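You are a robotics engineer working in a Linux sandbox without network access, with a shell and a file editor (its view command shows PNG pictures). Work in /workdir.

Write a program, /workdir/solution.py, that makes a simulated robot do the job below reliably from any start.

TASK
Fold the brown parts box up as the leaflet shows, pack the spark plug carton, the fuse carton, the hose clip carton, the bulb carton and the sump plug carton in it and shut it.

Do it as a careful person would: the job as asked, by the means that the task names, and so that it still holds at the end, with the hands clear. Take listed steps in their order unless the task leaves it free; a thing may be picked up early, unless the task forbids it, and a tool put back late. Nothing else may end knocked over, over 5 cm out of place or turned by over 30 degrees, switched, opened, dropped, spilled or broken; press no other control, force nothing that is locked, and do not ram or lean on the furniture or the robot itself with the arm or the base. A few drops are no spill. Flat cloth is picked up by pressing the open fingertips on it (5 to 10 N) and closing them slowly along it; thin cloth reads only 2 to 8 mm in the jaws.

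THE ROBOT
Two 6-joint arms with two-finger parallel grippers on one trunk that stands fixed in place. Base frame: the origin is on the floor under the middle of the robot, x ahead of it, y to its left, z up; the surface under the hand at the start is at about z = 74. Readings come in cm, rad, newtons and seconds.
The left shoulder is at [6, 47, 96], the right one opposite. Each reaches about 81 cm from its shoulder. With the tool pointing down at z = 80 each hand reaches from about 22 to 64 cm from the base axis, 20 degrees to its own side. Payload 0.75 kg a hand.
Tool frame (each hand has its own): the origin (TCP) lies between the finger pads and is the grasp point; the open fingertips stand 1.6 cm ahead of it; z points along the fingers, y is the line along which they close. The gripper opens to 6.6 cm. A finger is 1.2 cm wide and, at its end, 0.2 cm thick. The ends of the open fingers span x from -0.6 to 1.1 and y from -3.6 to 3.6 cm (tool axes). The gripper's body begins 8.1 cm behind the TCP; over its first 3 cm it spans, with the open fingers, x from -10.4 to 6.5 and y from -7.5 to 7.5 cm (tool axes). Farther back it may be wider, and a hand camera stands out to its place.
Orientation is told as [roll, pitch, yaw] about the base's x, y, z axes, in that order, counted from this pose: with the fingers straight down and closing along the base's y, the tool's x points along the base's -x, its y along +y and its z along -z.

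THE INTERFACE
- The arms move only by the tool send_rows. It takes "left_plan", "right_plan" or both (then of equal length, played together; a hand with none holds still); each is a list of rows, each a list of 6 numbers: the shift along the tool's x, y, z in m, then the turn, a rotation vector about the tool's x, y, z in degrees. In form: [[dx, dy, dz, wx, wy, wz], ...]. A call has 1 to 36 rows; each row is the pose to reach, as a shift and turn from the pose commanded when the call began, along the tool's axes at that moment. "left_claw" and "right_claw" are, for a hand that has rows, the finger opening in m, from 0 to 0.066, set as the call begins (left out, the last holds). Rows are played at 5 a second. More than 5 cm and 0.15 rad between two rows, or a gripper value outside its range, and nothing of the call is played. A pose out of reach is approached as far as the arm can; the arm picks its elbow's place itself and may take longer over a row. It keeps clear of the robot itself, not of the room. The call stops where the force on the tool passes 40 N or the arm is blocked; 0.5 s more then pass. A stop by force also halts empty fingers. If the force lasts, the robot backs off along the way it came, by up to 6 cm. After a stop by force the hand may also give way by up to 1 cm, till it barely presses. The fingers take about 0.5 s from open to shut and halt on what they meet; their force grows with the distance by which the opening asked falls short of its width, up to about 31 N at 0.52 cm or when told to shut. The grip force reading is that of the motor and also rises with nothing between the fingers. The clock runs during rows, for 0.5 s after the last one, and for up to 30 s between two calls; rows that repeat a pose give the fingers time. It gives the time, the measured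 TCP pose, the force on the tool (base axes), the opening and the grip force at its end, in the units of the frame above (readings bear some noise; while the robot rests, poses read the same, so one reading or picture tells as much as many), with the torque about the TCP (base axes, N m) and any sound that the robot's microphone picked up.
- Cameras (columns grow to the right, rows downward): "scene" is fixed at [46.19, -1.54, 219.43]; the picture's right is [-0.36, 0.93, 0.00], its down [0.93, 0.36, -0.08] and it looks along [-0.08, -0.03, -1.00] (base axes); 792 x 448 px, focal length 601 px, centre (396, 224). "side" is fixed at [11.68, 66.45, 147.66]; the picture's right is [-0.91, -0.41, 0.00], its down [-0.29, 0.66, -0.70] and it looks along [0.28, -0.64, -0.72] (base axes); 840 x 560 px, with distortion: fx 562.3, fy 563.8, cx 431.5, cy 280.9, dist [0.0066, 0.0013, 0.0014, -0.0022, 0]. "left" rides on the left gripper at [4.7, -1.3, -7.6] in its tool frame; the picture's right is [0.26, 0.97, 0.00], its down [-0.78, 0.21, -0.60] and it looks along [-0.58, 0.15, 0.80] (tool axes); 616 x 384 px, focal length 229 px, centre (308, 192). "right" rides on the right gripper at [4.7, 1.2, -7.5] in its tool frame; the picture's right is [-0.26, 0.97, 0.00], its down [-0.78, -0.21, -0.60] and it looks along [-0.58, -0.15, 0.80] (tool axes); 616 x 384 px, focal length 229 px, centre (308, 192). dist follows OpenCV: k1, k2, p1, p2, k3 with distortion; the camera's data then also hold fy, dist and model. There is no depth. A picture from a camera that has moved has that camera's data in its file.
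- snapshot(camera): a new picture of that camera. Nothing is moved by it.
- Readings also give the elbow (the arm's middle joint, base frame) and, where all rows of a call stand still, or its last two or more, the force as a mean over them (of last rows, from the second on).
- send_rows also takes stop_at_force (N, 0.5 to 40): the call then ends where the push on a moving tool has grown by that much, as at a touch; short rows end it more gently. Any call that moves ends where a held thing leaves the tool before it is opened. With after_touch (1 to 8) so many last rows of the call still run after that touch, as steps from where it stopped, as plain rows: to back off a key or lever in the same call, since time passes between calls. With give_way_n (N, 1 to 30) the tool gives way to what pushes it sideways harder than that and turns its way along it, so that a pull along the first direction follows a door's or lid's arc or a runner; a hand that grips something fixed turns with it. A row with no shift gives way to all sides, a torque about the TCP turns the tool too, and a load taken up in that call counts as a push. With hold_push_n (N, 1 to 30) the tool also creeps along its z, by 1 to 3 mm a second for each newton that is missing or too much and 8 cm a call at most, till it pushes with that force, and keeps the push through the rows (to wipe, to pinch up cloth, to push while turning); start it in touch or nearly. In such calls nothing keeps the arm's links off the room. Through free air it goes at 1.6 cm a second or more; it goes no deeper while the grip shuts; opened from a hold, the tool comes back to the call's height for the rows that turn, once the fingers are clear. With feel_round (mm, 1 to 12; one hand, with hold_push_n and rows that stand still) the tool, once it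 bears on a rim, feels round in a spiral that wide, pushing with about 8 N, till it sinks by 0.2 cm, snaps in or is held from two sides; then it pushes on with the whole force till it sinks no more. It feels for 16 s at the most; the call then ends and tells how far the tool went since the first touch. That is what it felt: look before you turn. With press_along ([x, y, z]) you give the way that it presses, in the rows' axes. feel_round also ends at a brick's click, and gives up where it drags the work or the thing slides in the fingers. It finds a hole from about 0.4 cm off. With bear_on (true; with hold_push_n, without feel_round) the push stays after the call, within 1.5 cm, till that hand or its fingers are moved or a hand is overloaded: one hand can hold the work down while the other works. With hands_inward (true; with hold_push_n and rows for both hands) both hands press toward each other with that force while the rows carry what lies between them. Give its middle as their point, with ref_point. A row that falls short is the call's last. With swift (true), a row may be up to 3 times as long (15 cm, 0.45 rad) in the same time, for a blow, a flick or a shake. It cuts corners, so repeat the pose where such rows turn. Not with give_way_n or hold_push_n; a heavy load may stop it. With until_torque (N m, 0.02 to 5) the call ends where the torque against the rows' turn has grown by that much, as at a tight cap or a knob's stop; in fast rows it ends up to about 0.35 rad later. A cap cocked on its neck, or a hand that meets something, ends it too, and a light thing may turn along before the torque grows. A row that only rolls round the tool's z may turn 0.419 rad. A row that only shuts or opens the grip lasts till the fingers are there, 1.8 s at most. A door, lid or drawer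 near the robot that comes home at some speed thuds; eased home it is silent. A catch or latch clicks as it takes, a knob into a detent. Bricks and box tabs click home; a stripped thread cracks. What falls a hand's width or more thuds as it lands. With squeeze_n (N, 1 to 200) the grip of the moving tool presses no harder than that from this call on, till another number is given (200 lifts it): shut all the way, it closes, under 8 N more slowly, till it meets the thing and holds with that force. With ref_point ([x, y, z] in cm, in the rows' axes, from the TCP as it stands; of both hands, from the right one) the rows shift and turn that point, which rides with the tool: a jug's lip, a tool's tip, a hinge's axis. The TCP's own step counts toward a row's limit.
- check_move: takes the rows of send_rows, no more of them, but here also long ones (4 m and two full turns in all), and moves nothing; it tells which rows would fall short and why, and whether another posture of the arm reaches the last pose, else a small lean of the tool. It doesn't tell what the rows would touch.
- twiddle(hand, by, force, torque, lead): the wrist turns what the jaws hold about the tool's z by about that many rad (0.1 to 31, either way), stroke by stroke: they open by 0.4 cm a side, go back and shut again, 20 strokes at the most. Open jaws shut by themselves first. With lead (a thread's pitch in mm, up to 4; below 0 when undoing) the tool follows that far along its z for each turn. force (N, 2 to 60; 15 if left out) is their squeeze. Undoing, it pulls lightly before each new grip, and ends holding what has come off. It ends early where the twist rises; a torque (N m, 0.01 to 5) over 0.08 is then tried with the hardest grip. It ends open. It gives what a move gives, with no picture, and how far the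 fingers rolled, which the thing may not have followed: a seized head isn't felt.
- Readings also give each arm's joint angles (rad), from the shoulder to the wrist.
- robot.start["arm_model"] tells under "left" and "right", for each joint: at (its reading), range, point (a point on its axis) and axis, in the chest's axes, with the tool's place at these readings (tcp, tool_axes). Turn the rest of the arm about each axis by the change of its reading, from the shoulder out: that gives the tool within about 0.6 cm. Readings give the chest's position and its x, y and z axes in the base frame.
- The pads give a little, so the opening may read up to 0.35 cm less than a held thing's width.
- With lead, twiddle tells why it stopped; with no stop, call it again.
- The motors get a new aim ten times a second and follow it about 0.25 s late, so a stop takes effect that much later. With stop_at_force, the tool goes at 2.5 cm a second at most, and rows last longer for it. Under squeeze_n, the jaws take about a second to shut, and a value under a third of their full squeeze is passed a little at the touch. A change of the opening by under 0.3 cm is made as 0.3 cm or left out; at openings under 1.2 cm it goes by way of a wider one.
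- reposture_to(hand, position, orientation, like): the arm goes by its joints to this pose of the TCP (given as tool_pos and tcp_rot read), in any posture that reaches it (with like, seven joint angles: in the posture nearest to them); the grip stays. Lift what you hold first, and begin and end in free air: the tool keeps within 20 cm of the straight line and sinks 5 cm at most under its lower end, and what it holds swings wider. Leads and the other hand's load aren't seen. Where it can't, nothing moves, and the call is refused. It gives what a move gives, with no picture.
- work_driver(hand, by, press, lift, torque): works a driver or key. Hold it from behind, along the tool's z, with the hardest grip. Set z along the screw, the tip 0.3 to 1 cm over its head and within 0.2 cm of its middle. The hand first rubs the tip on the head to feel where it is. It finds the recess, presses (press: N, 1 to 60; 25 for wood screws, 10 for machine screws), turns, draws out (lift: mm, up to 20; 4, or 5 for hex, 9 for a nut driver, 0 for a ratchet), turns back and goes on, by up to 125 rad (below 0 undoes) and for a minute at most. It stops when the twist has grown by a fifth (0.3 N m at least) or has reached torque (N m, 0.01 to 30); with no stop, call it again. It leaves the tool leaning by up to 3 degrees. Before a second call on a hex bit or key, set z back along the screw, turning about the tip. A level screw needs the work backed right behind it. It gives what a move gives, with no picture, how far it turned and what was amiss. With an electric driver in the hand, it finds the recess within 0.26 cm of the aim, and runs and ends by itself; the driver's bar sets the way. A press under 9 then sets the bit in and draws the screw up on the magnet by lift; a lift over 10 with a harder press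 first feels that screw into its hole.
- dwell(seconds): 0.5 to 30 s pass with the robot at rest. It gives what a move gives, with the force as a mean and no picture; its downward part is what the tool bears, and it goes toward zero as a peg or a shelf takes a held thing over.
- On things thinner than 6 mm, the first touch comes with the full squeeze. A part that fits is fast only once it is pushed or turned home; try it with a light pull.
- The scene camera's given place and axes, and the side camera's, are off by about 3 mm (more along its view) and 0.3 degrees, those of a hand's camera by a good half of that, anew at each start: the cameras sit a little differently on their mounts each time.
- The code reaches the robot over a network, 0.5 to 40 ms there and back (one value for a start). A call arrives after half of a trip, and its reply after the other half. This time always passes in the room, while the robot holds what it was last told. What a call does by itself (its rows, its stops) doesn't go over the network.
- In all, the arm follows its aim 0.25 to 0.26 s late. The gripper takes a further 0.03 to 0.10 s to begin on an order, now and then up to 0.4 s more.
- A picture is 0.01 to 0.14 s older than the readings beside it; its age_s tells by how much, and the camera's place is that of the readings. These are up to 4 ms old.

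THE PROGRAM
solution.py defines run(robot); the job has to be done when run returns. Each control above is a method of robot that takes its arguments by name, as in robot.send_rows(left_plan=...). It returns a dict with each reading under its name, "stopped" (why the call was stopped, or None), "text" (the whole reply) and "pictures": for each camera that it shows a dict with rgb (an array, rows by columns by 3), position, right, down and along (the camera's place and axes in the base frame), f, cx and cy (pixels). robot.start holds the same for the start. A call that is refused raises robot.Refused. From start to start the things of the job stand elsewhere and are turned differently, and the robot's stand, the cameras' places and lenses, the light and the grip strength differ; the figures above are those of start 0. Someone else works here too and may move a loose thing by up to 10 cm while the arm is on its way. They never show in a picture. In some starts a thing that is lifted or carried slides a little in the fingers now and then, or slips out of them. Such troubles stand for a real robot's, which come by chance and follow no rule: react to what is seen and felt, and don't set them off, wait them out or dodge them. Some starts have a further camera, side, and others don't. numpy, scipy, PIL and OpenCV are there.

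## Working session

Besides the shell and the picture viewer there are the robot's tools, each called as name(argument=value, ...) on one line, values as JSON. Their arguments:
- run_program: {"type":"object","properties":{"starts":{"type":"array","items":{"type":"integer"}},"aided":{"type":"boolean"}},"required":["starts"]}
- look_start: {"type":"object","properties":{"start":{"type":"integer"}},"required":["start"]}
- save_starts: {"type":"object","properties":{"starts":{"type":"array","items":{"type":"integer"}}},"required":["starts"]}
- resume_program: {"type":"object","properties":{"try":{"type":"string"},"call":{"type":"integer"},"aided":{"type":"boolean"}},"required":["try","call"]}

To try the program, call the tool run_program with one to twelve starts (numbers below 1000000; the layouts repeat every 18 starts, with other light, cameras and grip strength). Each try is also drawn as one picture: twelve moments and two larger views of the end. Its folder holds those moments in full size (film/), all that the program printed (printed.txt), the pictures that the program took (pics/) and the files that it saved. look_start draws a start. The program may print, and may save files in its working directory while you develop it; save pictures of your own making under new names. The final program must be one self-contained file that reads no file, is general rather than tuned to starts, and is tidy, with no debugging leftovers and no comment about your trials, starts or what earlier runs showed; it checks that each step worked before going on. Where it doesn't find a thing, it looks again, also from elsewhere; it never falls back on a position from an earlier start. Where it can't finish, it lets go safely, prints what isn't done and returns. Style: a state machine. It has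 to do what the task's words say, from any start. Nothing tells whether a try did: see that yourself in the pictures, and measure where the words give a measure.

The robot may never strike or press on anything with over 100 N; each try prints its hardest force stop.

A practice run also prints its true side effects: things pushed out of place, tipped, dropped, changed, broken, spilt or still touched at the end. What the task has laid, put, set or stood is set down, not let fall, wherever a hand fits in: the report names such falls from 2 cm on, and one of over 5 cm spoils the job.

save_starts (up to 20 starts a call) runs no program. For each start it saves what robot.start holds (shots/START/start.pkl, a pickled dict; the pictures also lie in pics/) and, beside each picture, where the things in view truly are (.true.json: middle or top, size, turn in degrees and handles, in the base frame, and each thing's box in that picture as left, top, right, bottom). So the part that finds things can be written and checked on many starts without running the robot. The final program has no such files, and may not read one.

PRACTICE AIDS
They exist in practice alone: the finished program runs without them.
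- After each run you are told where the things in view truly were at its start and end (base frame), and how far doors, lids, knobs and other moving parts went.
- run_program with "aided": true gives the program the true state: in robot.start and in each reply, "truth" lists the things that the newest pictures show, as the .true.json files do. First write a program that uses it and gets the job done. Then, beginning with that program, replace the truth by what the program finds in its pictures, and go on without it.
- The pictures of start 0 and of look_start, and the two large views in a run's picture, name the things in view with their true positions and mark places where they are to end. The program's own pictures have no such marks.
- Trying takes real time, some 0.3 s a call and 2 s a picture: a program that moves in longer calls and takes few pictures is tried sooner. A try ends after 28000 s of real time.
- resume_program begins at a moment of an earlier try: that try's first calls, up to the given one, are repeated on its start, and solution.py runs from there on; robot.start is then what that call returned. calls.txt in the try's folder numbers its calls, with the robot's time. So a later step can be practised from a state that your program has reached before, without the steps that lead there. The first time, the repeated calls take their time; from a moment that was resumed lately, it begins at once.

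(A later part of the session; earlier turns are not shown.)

```bash
cd /workdir; wc -l src/*.py; cat src/f_folding.py
```

```text
   87 src/a_geometry.py
  464 src/b_vision.py
  281 src/c_motion.py
  285 src/d_workplace.py
  217 src/e_cartons.py
  358 src/f_folding.py
  186 src/g_job.py
 1878 total
# ---------------------------------------------------------------- folding

# A flat panel as a fingertip meets it: a point on its hinge, the way out to its edge and how far
# that is, the tool's x, the opening and the tool's lean, and the push that makes the edge stick.
Edge = namedtuple('Edge', 'root out length x gap tilt push')
FRONT_CHAIN = ('front', 'top', 'inner')
FINGER_UNDER = 0.55  # height at which a fingertip slides under a lifted edge


def bearing(degrees):
    """Direction across the box, from the lid's way up and over toward the front."""
    return vec(0, cos(degrees), sin(degrees))


class Folding(CartonHandling):
    """The folds. Card springs back, so each one is bent well past square and held for a while."""

    SET_TIME = 9

    def edge_tip(self, edge, radius, height, tilt=None, aside=0):
        """The pose with the outer fingertip at a distance from the hinge and at a height."""
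        fingers = -unit(Z + edge.out * math.tan(math.radians(tilt or edge.tilt)) + Y * math.tan(math.radians(aside)))
        return self.tool(edge.root + edge.out * radius + Z * height + Y * aside / 11, fingers, edge.x, edge.out, edge.gap)

    def pry(self, arm, edge, lift, push, curl=0.0):
        """Start a flat panel by friction: push a fingertip against its cut edge and rise with it.

        Gives the edge with its root at the height at which the fingertip met the table.
        """
        holder, length, out = self.other(arm), edge.length, edge.out
        self.reach(arm, self.edge_tip(edge, length + 0.9, 1.2), 7, edge.gap)
        self.go(arm, [self.edge_tip(edge, length + 0.7, -0.25)], -2 * Z, step=0.5, rest=2)
        edge = edge._replace(root=edge.root + Z * (arm.pose.p[2] - arm.goal.p[2] - 0.25))
        self.go(arm, [self.edge_tip(edge, length + 0.1, -0.1)], -3 * out - 2 * Z, step=0.3, rest=1)

        def press(poses, angle, force, upward, **how):
            force = -(out * cos(angle) + Z * sin(angle)) * force + (Z * cos(angle) - out * sin(angle)) * upward
            self.play(self.plan(arm, poses, force, **how),
                      self.plan(holder, [holder.goal], -force * [0.6, 0.6, 0] - 27 * Z))

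        def on_arc(angle, loose=0.0):
            radius = length * cos(curl * angle / 2)
            return self.edge_tip(edge, radius * cos(angle) + loose, radius * sin(angle))

        press([self.edge_tip(edge, length, -0.1)], 0, push, -2, rest=2)
        for start, end, step in ((0, 10, 0.16), (10, 22, 0.16), (22, lift, 0.4)):
            press([on_arc((start + end) / 2), on_arc(end)], 0.8 * end, push * (1 - start / 90), 2,
                  step=step, rest=3 * (end == lift))
        press([on_arc(lift, 0.3)], 0, 0, 0, rest=1)
        self.go(arm, [self.edge_tip(edge, length + 1, length * sin(lift))], step=1.5)
        return edge

    def start_panel(self, arm, edge, hinges, lift, gap_needed, curl=0.0):
        """Pry until the panel's edge stays clear of the table by a gap, harder each time."""
        def is_up():
            R, t = (each[list(PANELS).index(hinges[-1])] for each in self.box.frames())
            return (R @ (edge.root + edge.out * edge.length) + t)[2] > TABLE + gap_needed

        felt, extras = edge, [0, 2, 3.5]
        while not is_up():
            if not extras:
                raise Trouble(f'the {hinges[-1]} does not come up')
            felt = self.pry(arm, edge, lift, edge.push + extras.pop(0), curl)
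            self.look({hinge: (0, 45) for hinge in hinges}, arm)
        return felt

    # ---- sides and ears

    def ear_grip(self, side, angle, back=0.0):
        """The grip on a front ear's root that stays the same while its side is raised to an angle."""
        fingers = lean(38, -Y)
        bend = math.degrees(math.atan(cos(angle) * cos(38) / sin(38)))
        up, inward = vec(side * cos(angle), 0, sin(angle)), vec(-side * sin(angle), 0, cos(angle))
        along, face = -Y * cos(bend) + inward * sin(bend), inward * cos(bend) + Y * sin(bend)
        point = vec(side * 10.17, -7.09, CARD / 2) + 3.7 * up + 1.6 * along - fingers * back
        return self.tool(point, fingers, np.cross(fingers, face), depth=1.2)

    def raise_side(self, side):
        """Lift the front ear, take hold of it and carry the side up by it."""
        arm, ear = self.front, sided('front ear', side)
        edge = Edge(vec(side * 12.6, -7.09, 0), -Y, 5.99, X, 4.6, 12, 6)
        ground = self.start_panel(arm, edge, [ear], 46, 0.9).root[2]

        def under(y, height):
            return self.tool((side * 13.87, y, ground + height), lean(38, -Y), X, -Y, 4.6)

        self.go(arm, [under(-15, 3), under(-14.2, FINGER_UNDER)], claw=4.6, step=1.5, rest=1, learn=True)
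        self.go(arm, [under(-12, FINGER_UNDER - 0.1), under(-10.9, FINGER_UNDER)], step=0.5)
        self.go(arm, [self.ear_grip(side, 0, 1.3)], claw=1.6, step=0.4, rest=1)
        self.go(arm, [self.ear_grip(side, 0)], step=0.4, rest=1)
        self.pinch(arm, ear)
        for start, end, force in ((0, 15, 3), (15, 35, 4.5), (35, 60, 4.5), (60, 85, 3), (85, 108, 1)):
            way = unit(self.box.axes.T @ (self.ear_grip(side, end + 1).p - self.ear_grip(side, end - 1).p))
            self.go(arm, [self.ear_grip(side, angle) for angle in np.linspace(start, end, 5)[1:]], force * way, step=0.5)
        self.dwell(4)
        self.relax(arm)
        self.go(arm, [self.ear_grip(side, 90)], claw=OPEN, rest=1)
        self.box.angle[sided('back ear', side)] = -27  # it has trailed on the table

    def crease_side(self, side, top):
        """With the open fingers astride a raised side, press it over to an angle with the outer one."""
        arm, x = self.front, self.box.axes.T @ self.ear_grip(side, 90).R[:, 0]

        def outside(angle):
            point = (side * (10.17 + 3.9 * cos(angle) + 0.15 * sin(angle)), -2.5, 0.3 + 3.9 * sin(angle) - 0.15 * cos(angle))
            return self.tool(point, lean(38, -Y), x, side * X)

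        self.go(arm, [self.tool((side * 13.8, -2.5, 3.4), lean(38, -Y), x, side * X)], claw=OPEN)
        for start, end, force in ((75, 90, 2), (90, 125, 3), (125, top, 10)):
            self.go(arm, [outside(angle) for angle in np.linspace(start, end, 4)[1:]],
                    force * vec(-side * sin(end), 0, cos(end)), step=0.5, rest=1)
        self.dwell(self.SET_TIME)
        self.go(arm, [outside(top - 10)], NO_PUSH)
        self.go(arm, [outside(angle) for angle in np.arange(top - 20, 65, -10)])
        self.rise(arm, 8)
        self.look({sided('side', side): (0, 120), sided('front ear', side): (-50, 55)}, arm)

    def turn_front_ear(self, side, top):
        """Grip an upright ear from above and swing it in about its hinge."""
        arm, ear = self.front, sided('front ear', side)
        wall = self.box.angle[sided('side', side)]

        def grip(angle):
            along = vec(-side * sin(angle), -cos(angle), 0)
            return self.tool(vec(side * (10.17 + 4 * cos(wall)), -7.09, 3.2) + 4.7 * along, -Z, -side * along)

        first = max(self.box.angle[ear], -14)
        self.reach(arm, grip(first), 6, 6.2 if first < 50 else 3, 0.2)
        self.pinch(arm, ear)
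        self.go(arm, [grip(angle) for angle in (*np.arange(first + 10, top, 10), top)], step=0.8, turn=0.11, rest=1)
        self.dwell(self.SET_TIME)
        self.go(arm, [grip(angle) for angle in (*np.arange(top - 10, 90, -10), 88)], step=0.8, turn=0.11, rest=1)
        self.go(arm, [arm.goal], claw=2, rest=2)
        self.rise(arm, 7)
        self.look({ear: (0, 130)}, arm)

    def sweep_back_ear(self, side, top):
        """Push a back ear round with the closed fingers."""
        arm = self.rear

        def behind(angle, clear=0.0):
            along, inward = vec(-side * sin(angle), cos(angle), 0), vec(-side * cos(angle), -sin(angle), 0)
            point = vec(side * 10.17, 7.09, 2.1) + 4.6 * along - inward * (0.7 + clear)
            return self.tool(point, lean(35, Y - 0.4 * side * X))

        first = self.box.angle[sided('back ear', side)] - 25
        self.reach(arm, behind(first - 5, 1.3), 7, 0, 0.4)
        self.go(arm, [behind(angle) for angle in (*np.arange(first, top, 15), top)],
                vec(-side * cos(top), -sin(top), 0), rest=1)
        self.dwell(self.SET_TIME)
        self.go(arm, [behind(angle) for angle in np.arange(top - 10, 55, -15)], NO_PUSH)
        self.rise(arm, 8)
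        self.look({sided('back ear', side): (0, 130)}, arm)

    # ---- the rolled front wall

    @staticmethod
    def on_inner_wall(folds, along, off=0.0, x=5.6):
        """A point on the inner wall, given the angles of front wall, wall top and inner wall."""
        front, top, inner = 180 - np.cumsum(folds)
        return (vec(x, -7.42, CARD / 2) + 5.3 * bearing(front) + 0.68 * bearing(top)
                + along * bearing(inner) + off * bearing(inner + 90))

    def inner_grip(self, folds, back=0.0):
        return self.tool(self.on_inner_wall(folds, 2.9 + back), lean(90 - sum(folds), -Y), depth=1.2)

    def inner_grips(self, start, end, count=3):
        return [self.inner_grip(folds) for folds in np.linspace(start, end, count + 1)[1:]]

    def raise_front(self):
        """Lift the inner wall's edge, take hold of it, stand the front wall up and crease the inner wall."""
        arm = self.front
        edge = Edge(vec(0, -7.42, 0), -Y, 11.15, X, 4.6, 12, 6)
        ground = self.start_panel(arm, edge, ['front', 'inner'], 36, 0.9, curl=0.85).root[2]

        def under(point):
            return self.tool(point, lean(45, -Y), X, -Y, 4.6)

        self.swing(arm, under((5.6, -20.5, 4)), claw=4.6)
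        self.go(arm, [under((5.6, -19.5, ground + FINGER_UNDER))], rest=1, learn=True)
        self.go(arm, [under((5.6, -17.6, ground + FINGER_UNDER - 0.1)), under(self.on_inner_wall((14, 5, 5), 3.7, 0.3))],
                1.5 * Y, step=0.5)
        taken, upright, bent, over, rest = (32, 7, 6), (87, 6, 5), (55, 8, 35), (27, 10, 83), (42, 6, 47)
        self.go(arm, [self.inner_grip(taken, 1.2)], claw=1.6, step=0.5, rest=1)
        self.go(arm, [self.inner_grip(taken)], NO_PUSH, step=0.4, rest=1)
        self.pinch(arm, 'inner wall')
        self.go(arm, self.inner_grips(taken, upright, 5), 2 * Y, step=0.7)
        self.dwell(4)
        self.go(arm, self.inner_grips(upright, bent) + self.inner_grips(bent, over), -2 * Z, step=0.4)
        self.dwell(5)
        self.go(arm, self.inner_grips(over, rest), NO_PUSH)
        self.go(arm, [self.inner_grip(rest, 1), self.inner_grip(rest, 5)], claw=4)
        self.box.angle.update(zip(FRONT_CHAIN, rest))

    def astride_front(self, folds, shift=0.0):
        """Pose and opening with one finger on the inner wall and the other low on the front wall."""
        upright = folds if folds[0] >= 86 else (86, 14, 56)
        foot = vec(5.6, -7.42, CARD / 2) + 2.7 * bearing(180 - upright[0]) + 0.15 * bearing(270 - upright[0])
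        span = self.on_inner_wall(upright, 3, 0.15) - foot
        tilt, gap = np.clip(math.degrees(math.atan2(span[2], span[1])), 0, 60), np.linalg.norm(span)
        return self.tool(self.on_inner_wall(folds, 3, 0.15) + shift, lean(tilt, -Y), X, Y, gap), gap

    def roll_front(self):
        """Close the fingers astride the front wall, so that the inner wall curls down over the ears."""
        arm, rest = self.front, (42, 6, 47)
        approach = [self.astride_front(rest, shift)[0] for shift in (vec(0, -7, 6), vec(0, -6, 1), -3 * Y)]
        self.go(arm, approach, claw=self.astride_front(rest)[1], step=2, rest=1)
        self.go(arm, [self.astride_front(folds)[0] for folds in (rest, (58, 8, 49), (72, 11, 52), (86, 14, 56))],
                vec(0, 1.5, -2), step=0.7)
        for folds in ((88, 15, 70), (88, 16, 85), (88, 18, 100), (88, 22, 115), (88, 35, 120)):
            pose, gap = self.astride_front(folds)
            self.go(arm, [pose], -3 * Z * (folds[2] < 110), claw=gap, step=0.5, turn=0.06, rest=1)
            if arm.force[2] > 22:
                raise Trouble('the inner wall jams')

    def clamp_front(self):
        """Squeeze the rolled wall shut; the fingertips follow its foot down, and the tabs ride over the floor."""
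        arm = self.front

        def astride(y, z, inward=0.3):
            return self.tool((5.4, y, z), lean(22, X + inward * Y))

        self.box.angle.update(zip(FRONT_CHAIN, (52, 35, 82)))  # as it springs back if it is let go
        self.go(arm, [astride(-6.7, 2.8, 0)], -2 * Z, claw=2.6, rest=1)
        self.go(arm, [astride(-6.35, 2.3)], -3 * Z, claw=3.3, step=0.4, rest=1)
        self.go(arm, [astride(-6.5, 1.7)], claw=2.2, step=0.3, rest=1)
        for _ in range(7):
            self.go(arm, [astride(-6.9, 1.0)], -2 * Z, claw=0, step=0.3, rest=7)
            if 0.5 < arm.gap < 1.15:
                return self.go(arm, [astride(-7.05, 1.0, 0)], -6 * Z, rest=1)
            self.go(arm, [astride(-6.6, 0.5 + 0.6 * arm.gap)], NO_PUSH, claw=min(arm.gap + 0.6, OPEN), rest=2)
        raise Trouble('the front wall does not close up')

    def latch_front(self):
        """Let the rear hand keep the tabs over their slots, while the front hand presses them home."""
        front, rear = self.front, self.rear

        def at_tab(y, z):
            return self.tool((-5.9, y, z), lean(44, Y + 0.2 * X))

        self.relax(rear)
        self.go(rear, [self.tool((0, 2.5, 1.5), lean(30, Y)), at_tab(0, 1.5), at_tab(-5, 1.0)], step=1.5, rest=1, learn=True)
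        self.go(rear, [at_tab(-6.6, 0.8)], -2 * Y, step=0.3, rest=2)
        self.go(rear, [at_tab(-6.6, 0.45)], vec(0, -5, -2), step=0.3, rest=2)
        self.go(rear, [rear.goal], vec(0, -5, -11), rest=2)
        self.go(front, [front.goal], NO_PUSH, claw=2.2, rest=2)
        self.draw_back(front, 8)
        self.go(front, [self.on_wall_top(-7.5, 8), self.on_wall_top(-6, 7)], claw=0, step=2, rest=1, learn=True)
        self.press_wall_top(32)
        self.go(rear, [at_tab(-6.6, 1.6)], -4 * Y, step=0.3, rest=2)
        self.dwell(2)
        self.go(rear, [at_tab(-5, 1.8)], NO_PUSH, step=0.3)
        self.draw_back(rear, 6)
        self.rise(rear, 8)
        self.dwell(3)
        self.let_go(front, 5)

    def on_wall_top(self, y, z, x=4.5):
        return self.tool((x, y, z), lean(52, -Y))

    def press_wall_top(self, force, x=4.5):
        """Bear on the front wall's top with the fingers' flank, harder step by step, until the arm feels a force."""
        arm = self.front
        if not arm.push.any():
            self.go(arm, [self.on_wall_top(-6, 5.5, x)], -5 * Z, step=0.3, rest=1)
        for _ in range(4):
            missing = force - np.linalg.norm(arm.force)
            if missing < 1.5:
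                return
            self.go(arm, [self.on_wall_top(-6, 5.35, x)], (arm.push[2] - 0.75 * missing) * Z, rest=3)

    # ---- wings, flap and lid

    def crease_lid_panel(self, hinge, edge, top, aside, last_tilt):
        """Slide the outer fingertip under a pried wing or flap and carry it over to an angle."""
        arm, length = self.rear, edge.length

        def outside(angle):
            radius = length - 1.1
            return self.edge_tip(edge, radius * cos(angle) + 0.15 * sin(angle), radius * sin(angle) + 0.15 * (1 - cos(angle)),
                                 np.interp(angle, (90, 160), (edge.tilt, last_tilt)), np.interp(angle, (60, 110), (0, aside)))

        self.go(arm, [self.edge_tip(edge, length + 0.9, 1.2)], claw=edge.gap, step=1.5, learn=True)
        self.go(arm, [self.edge_tip(edge, length + 0.5, 0.25)], step=0.5, rest=1)
        self.go(arm, [self.edge_tip(edge, length - 0.3, 0.2), outside(24), outside(40), outside(60)], -3 * edge.out, step=0.5)
        for start, end in ((60, top - 45), (top - 45, top)):
            self.go(arm, [outside(angle) for angle in np.linspace(start, end, 4)[1:]],
                    4 * (Z * cos(end) - edge.out * sin(end)), step=0.65, rest=int(end == top))
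        self.dwell(self.SET_TIME)
        self.go(arm, [outside(angle) for angle in np.arange(top - 15, 0.6 * top - 25, -15)], NO_PUSH, step=0.9)
        self.rise(arm, 6)
        self.look({hinge: (0, 125)}, arm)

    def behind_lid(self, back, lid=0.0, along=10.5, off=0.0):
        """The pose with the closed fingertips on the lid's outer face, at these two folds."""
        point = (vec(0, 7.42, CARD / 2) + 5.27 * bearing(back) + along * bearing(back + lid)
                 + (0.15 + off) * bearing(back + lid - 90))
        return self.tool(point, lean(np.interp(back + lid, (10, 40, 120, 180), (35, 45, 45, 25)), Y))

    def lift_lid(self):
        """Lift the lid by its flap, so that it stays far enough up for a finger to get under."""
        arm, flap, first = self.rear, self.box.angle['flap'], self.box.angle['back']

        def grip(back, out=0.0):
            direction = bearing(flap + 8 + first if back == first else max(flap, 100) + 0.6 * back)
            point = vec(0, 7.42, CARD / 2) + 19.07 * bearing(back) + (2.4 + out) * direction
            return self.tool(point, -direction, depth=1.2)

        self.reach(arm, grip(first, 1), 5, 4, 0.3)
        self.go(arm, [grip(first)])
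        self.pinch(arm, 'flap')
        self.go(arm, [grip(back) for back in (9, 18, 27, 37) if back > first], Z, step=1.2, rest=1)
        self.dwell(4)
        self.go(arm, [grip(24), grip(11)], NO_PUSH, step=1.5)
        self.go(arm, [grip(11), grip(11, 5)], claw=4, step=1.5)

    def raise_back(self):
        """Get the closed fingers under the lifted lid and stand the back wall up."""
        arm, behind = self.rear, self.behind_lid
        self.swing(arm, behind(22, 0, 22), claw=0)
        self.go(arm, [behind(4, 0, 16.5)], step=2.5, learn=True)
        self.go(arm, [behind(1, 0, 15.5)], rest=1)
        self.go(arm, [behind(1.3, 0, 13.4), behind(10, 0, 11.5), *map(behind, (20, 35, 50, 65, 80, 90)), behind(90, 14)],
                -Y, step=1.2, rest=1)
        self.dwell(self.SET_TIME)
        self.go(arm, [*map(behind, (85, 70, 55, 40)), behind(25, 0, 17)], NO_PUSH, step=2)
        self.rise(arm, 10)

    def on_flap(self, lid, flap, along=3.0):
        point = vec(0, 7.42, 5.42) + 13.8 * bearing(90 + lid) + along * bearing(90 + lid + flap) + 0.3 * bearing(lid + flap)
        return self.tool(point, lean(58, -Y))

    def close_lid(self):
        """Sweep the lid over; the front hand steadies the box, then bends the flap in past the wall."""
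        front, rear, behind = self.front, self.rear, self.behind_lid
        self.reach(front, self.on_wall_top(-6, 7, 0), 4, 0, 0.4)
        self.press_wall_top(16, 0)
        self.reach(rear, behind(self.box.angle['back'] - 26, 0, 17), 8, 0, 0.5)
        self.go(rear, [behind(back) for back in (25, 40, 55, 70, 80, 88) if back > self.box.angle['back'] - 25], -Y, step=1.5)
        self.go(rear, [behind(90, lid) for lid in (10, 20, 30, 40, 50)], -2 * Z)
        self.box.angle.update(back=90, lid=50)
        self.relax(front)
        self.draw_back(front, 3)
        self.go(front, [self.on_flap(50, 50)], step=2)
        self.go(front, [self.on_flap(50, 84), self.on_flap(50, 109)], Y, step=0.6)
        self.play(self.plan(rear, [behind(90, lid) for lid in (58, 66, 74)], -2.5 * Z, step=0.5, rest=1),
                  self.plan(front, [self.on_flap(58, 111), self.on_flap(66, 111, 2.7), self.on_flap(74, 110, 2.3)], step=0.5))
        self.go(rear, [behind(90, 80)], step=0.4, rest=1)
        self.relax(front)
        self.draw_back(front, 3.5)
        self.go(rear, [behind(90, 90)], step=0.4, rest=1)
        self.go(rear, [rear.goal], vec(0, -1, -7), rest=3)
        self.dwell(self.SET_TIME)
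        self.relax(rear)
        self.go(rear, [behind(90, 90, off=12)], rest=2)
        self.box.angle.update(back=90, lid=90, flap=90)
```

```bash
cd /workdir; cat solution.py; cat dev/prylib.py; cat dev/stub.py; cat dev/t_pry.py
```

```text
import sys; sys.path.insert(0,'/workdir/dev')
from prylib import *
@practice
def run(g):
    g.resume(69,223); s=g; arm=g.front; holder=g.rear
    edge = Edge(vec(0, -7.42, 0), -Y, 11.15, X, 4.6, 12, 6); length,out=edge.length,edge.out
    s.reach(arm, s.edge_tip(edge, length + 0.9, 1.2), 7, edge.gap)
    s.go(arm, [s.edge_tip(edge, length + 0.7, -0.25)], -2 * Z, step=0.5, rest=2); show(g,'down')
    edge = edge._replace(root=edge.root + Z * (arm.pose.p[2] - arm.goal.p[2] - 0.25))
    s.go(arm, [s.edge_tip(edge, length + 0.1, -0.2)], -3 * out - 2 * Z, step=0.3, rest=1); show(g,'touch')
    def press(poses, angle, force, upward, **how):
        force = -(out * cos(angle) + Z * sin(angle)) * force + (Z * cos(angle) - out * sin(angle)) * upward
        s.play(s.plan(arm, poses, force, **how), s.plan(holder, [holder.goal], -force * [0.6, 0.6, 0] - 27 * Z))
    arc=lambda a: s.edge_tip(edge, length*cos(a), length*sin(a))
    press([s.edge_tip(edge, length, -0.2)], 0, 8, -2, rest=2); show(g,'push')
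    for a in (3,6,9):
        press([arc(a)],a,8,1,step=0.16); show(g,f'lift {a}')
    for k in range(3): s.dwell(3); show(g,'dwell')
    for n in (10,12,14):
        press([arc(9)],9,n,1,rest=2); show(g,f'push {n}')
    for a in (12,15):
        press([arc(a)],a,14,1,step=0.16); show(g,f'lift {a}')
from devjob import *
def angles(g):
    new={}
    for cam in ('left','right','scene'):
        t=g.robot.r.snapshot(camera=cam)['truth']; new.update({a['name']:a for a in (t['things'] if isinstance(t,dict) else t)})
        t=truth_angles(new,g.box.mirror)
        if all(h in t for h in FRONT_CHAIN): break
    return [t.get(h,np.nan) for h in FRONT_CHAIN]
def show(g,tag):
    a=g.front; f=angles(g); E=g.on_inner_wall(f,5.17); P=a.pose
    tip=g.box.local(P.p+P.R@[0.25,a.gap/2*np.sign(P.R[:,1]@g.box.axes@-Y),1.6])
    print(f'{tag} t {g.robot.clock:.1f} folds',np.array(f),'edge',E[1:],'tip',tip[1:],'tip-edge',(tip-E)[1:],'F',(a.force@g.box.axes)[1:])
import sys; sys.path.insert(0,'/workdir/dev')
from devjob import *
@practice
def run(g):
    H=['front','top','inner','near front ear','far front ear']
    [watched(g,n,H,['scene','left','right']) for n in ('clamp_front','latch_front')]
    g.run()
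import re,glob,numpy as np,sys
V=lambda l:[np.array(x.split(),float) for x in re.findall(r'\[([^\]]*)\]',l)]
for r in sorted(sum([glob.glob(f'/workdir/runs/{a}_start*') for a in sys.argv[2:]],[])):
    L=[l for l in open(r+'/trace.txt') if sys.argv[1] in l]; out=open(r+'/out.txt').read()
    if not L: continue
    arm=L[0].split()[3]; L=[l for l in L if l.split()[3]==arm]; v=[V(l) for l in L]
    for i in range(len(L)-5):
        if abs(v[i][3][2]+2)<.01 and abs(v[i][3][:2]).max()<.01:
            n=int(L[i+5].split()[0]); m=min(((int(a),b) for a,b in re.findall(r'look@(\d+).*?(front=.*)',out) if int(a)>n),default=(0,''))[1]
            print(r[14:].replace('start',''),f'down {v[i][1][2]:.2f}/{v[i][2][2]:.0f} push {v[i+2][3][1]:.1f} |',' '.join(f'{x[1][1]:.1f},{x[1][2]:.2f}/{-x[2][1]:.0f}' for x in v[i+1:i+6]),'|',' '.join(re.findall(r'\(([-\d.]+)\)',m.split(' far')[0].split(' near')[0])))
```

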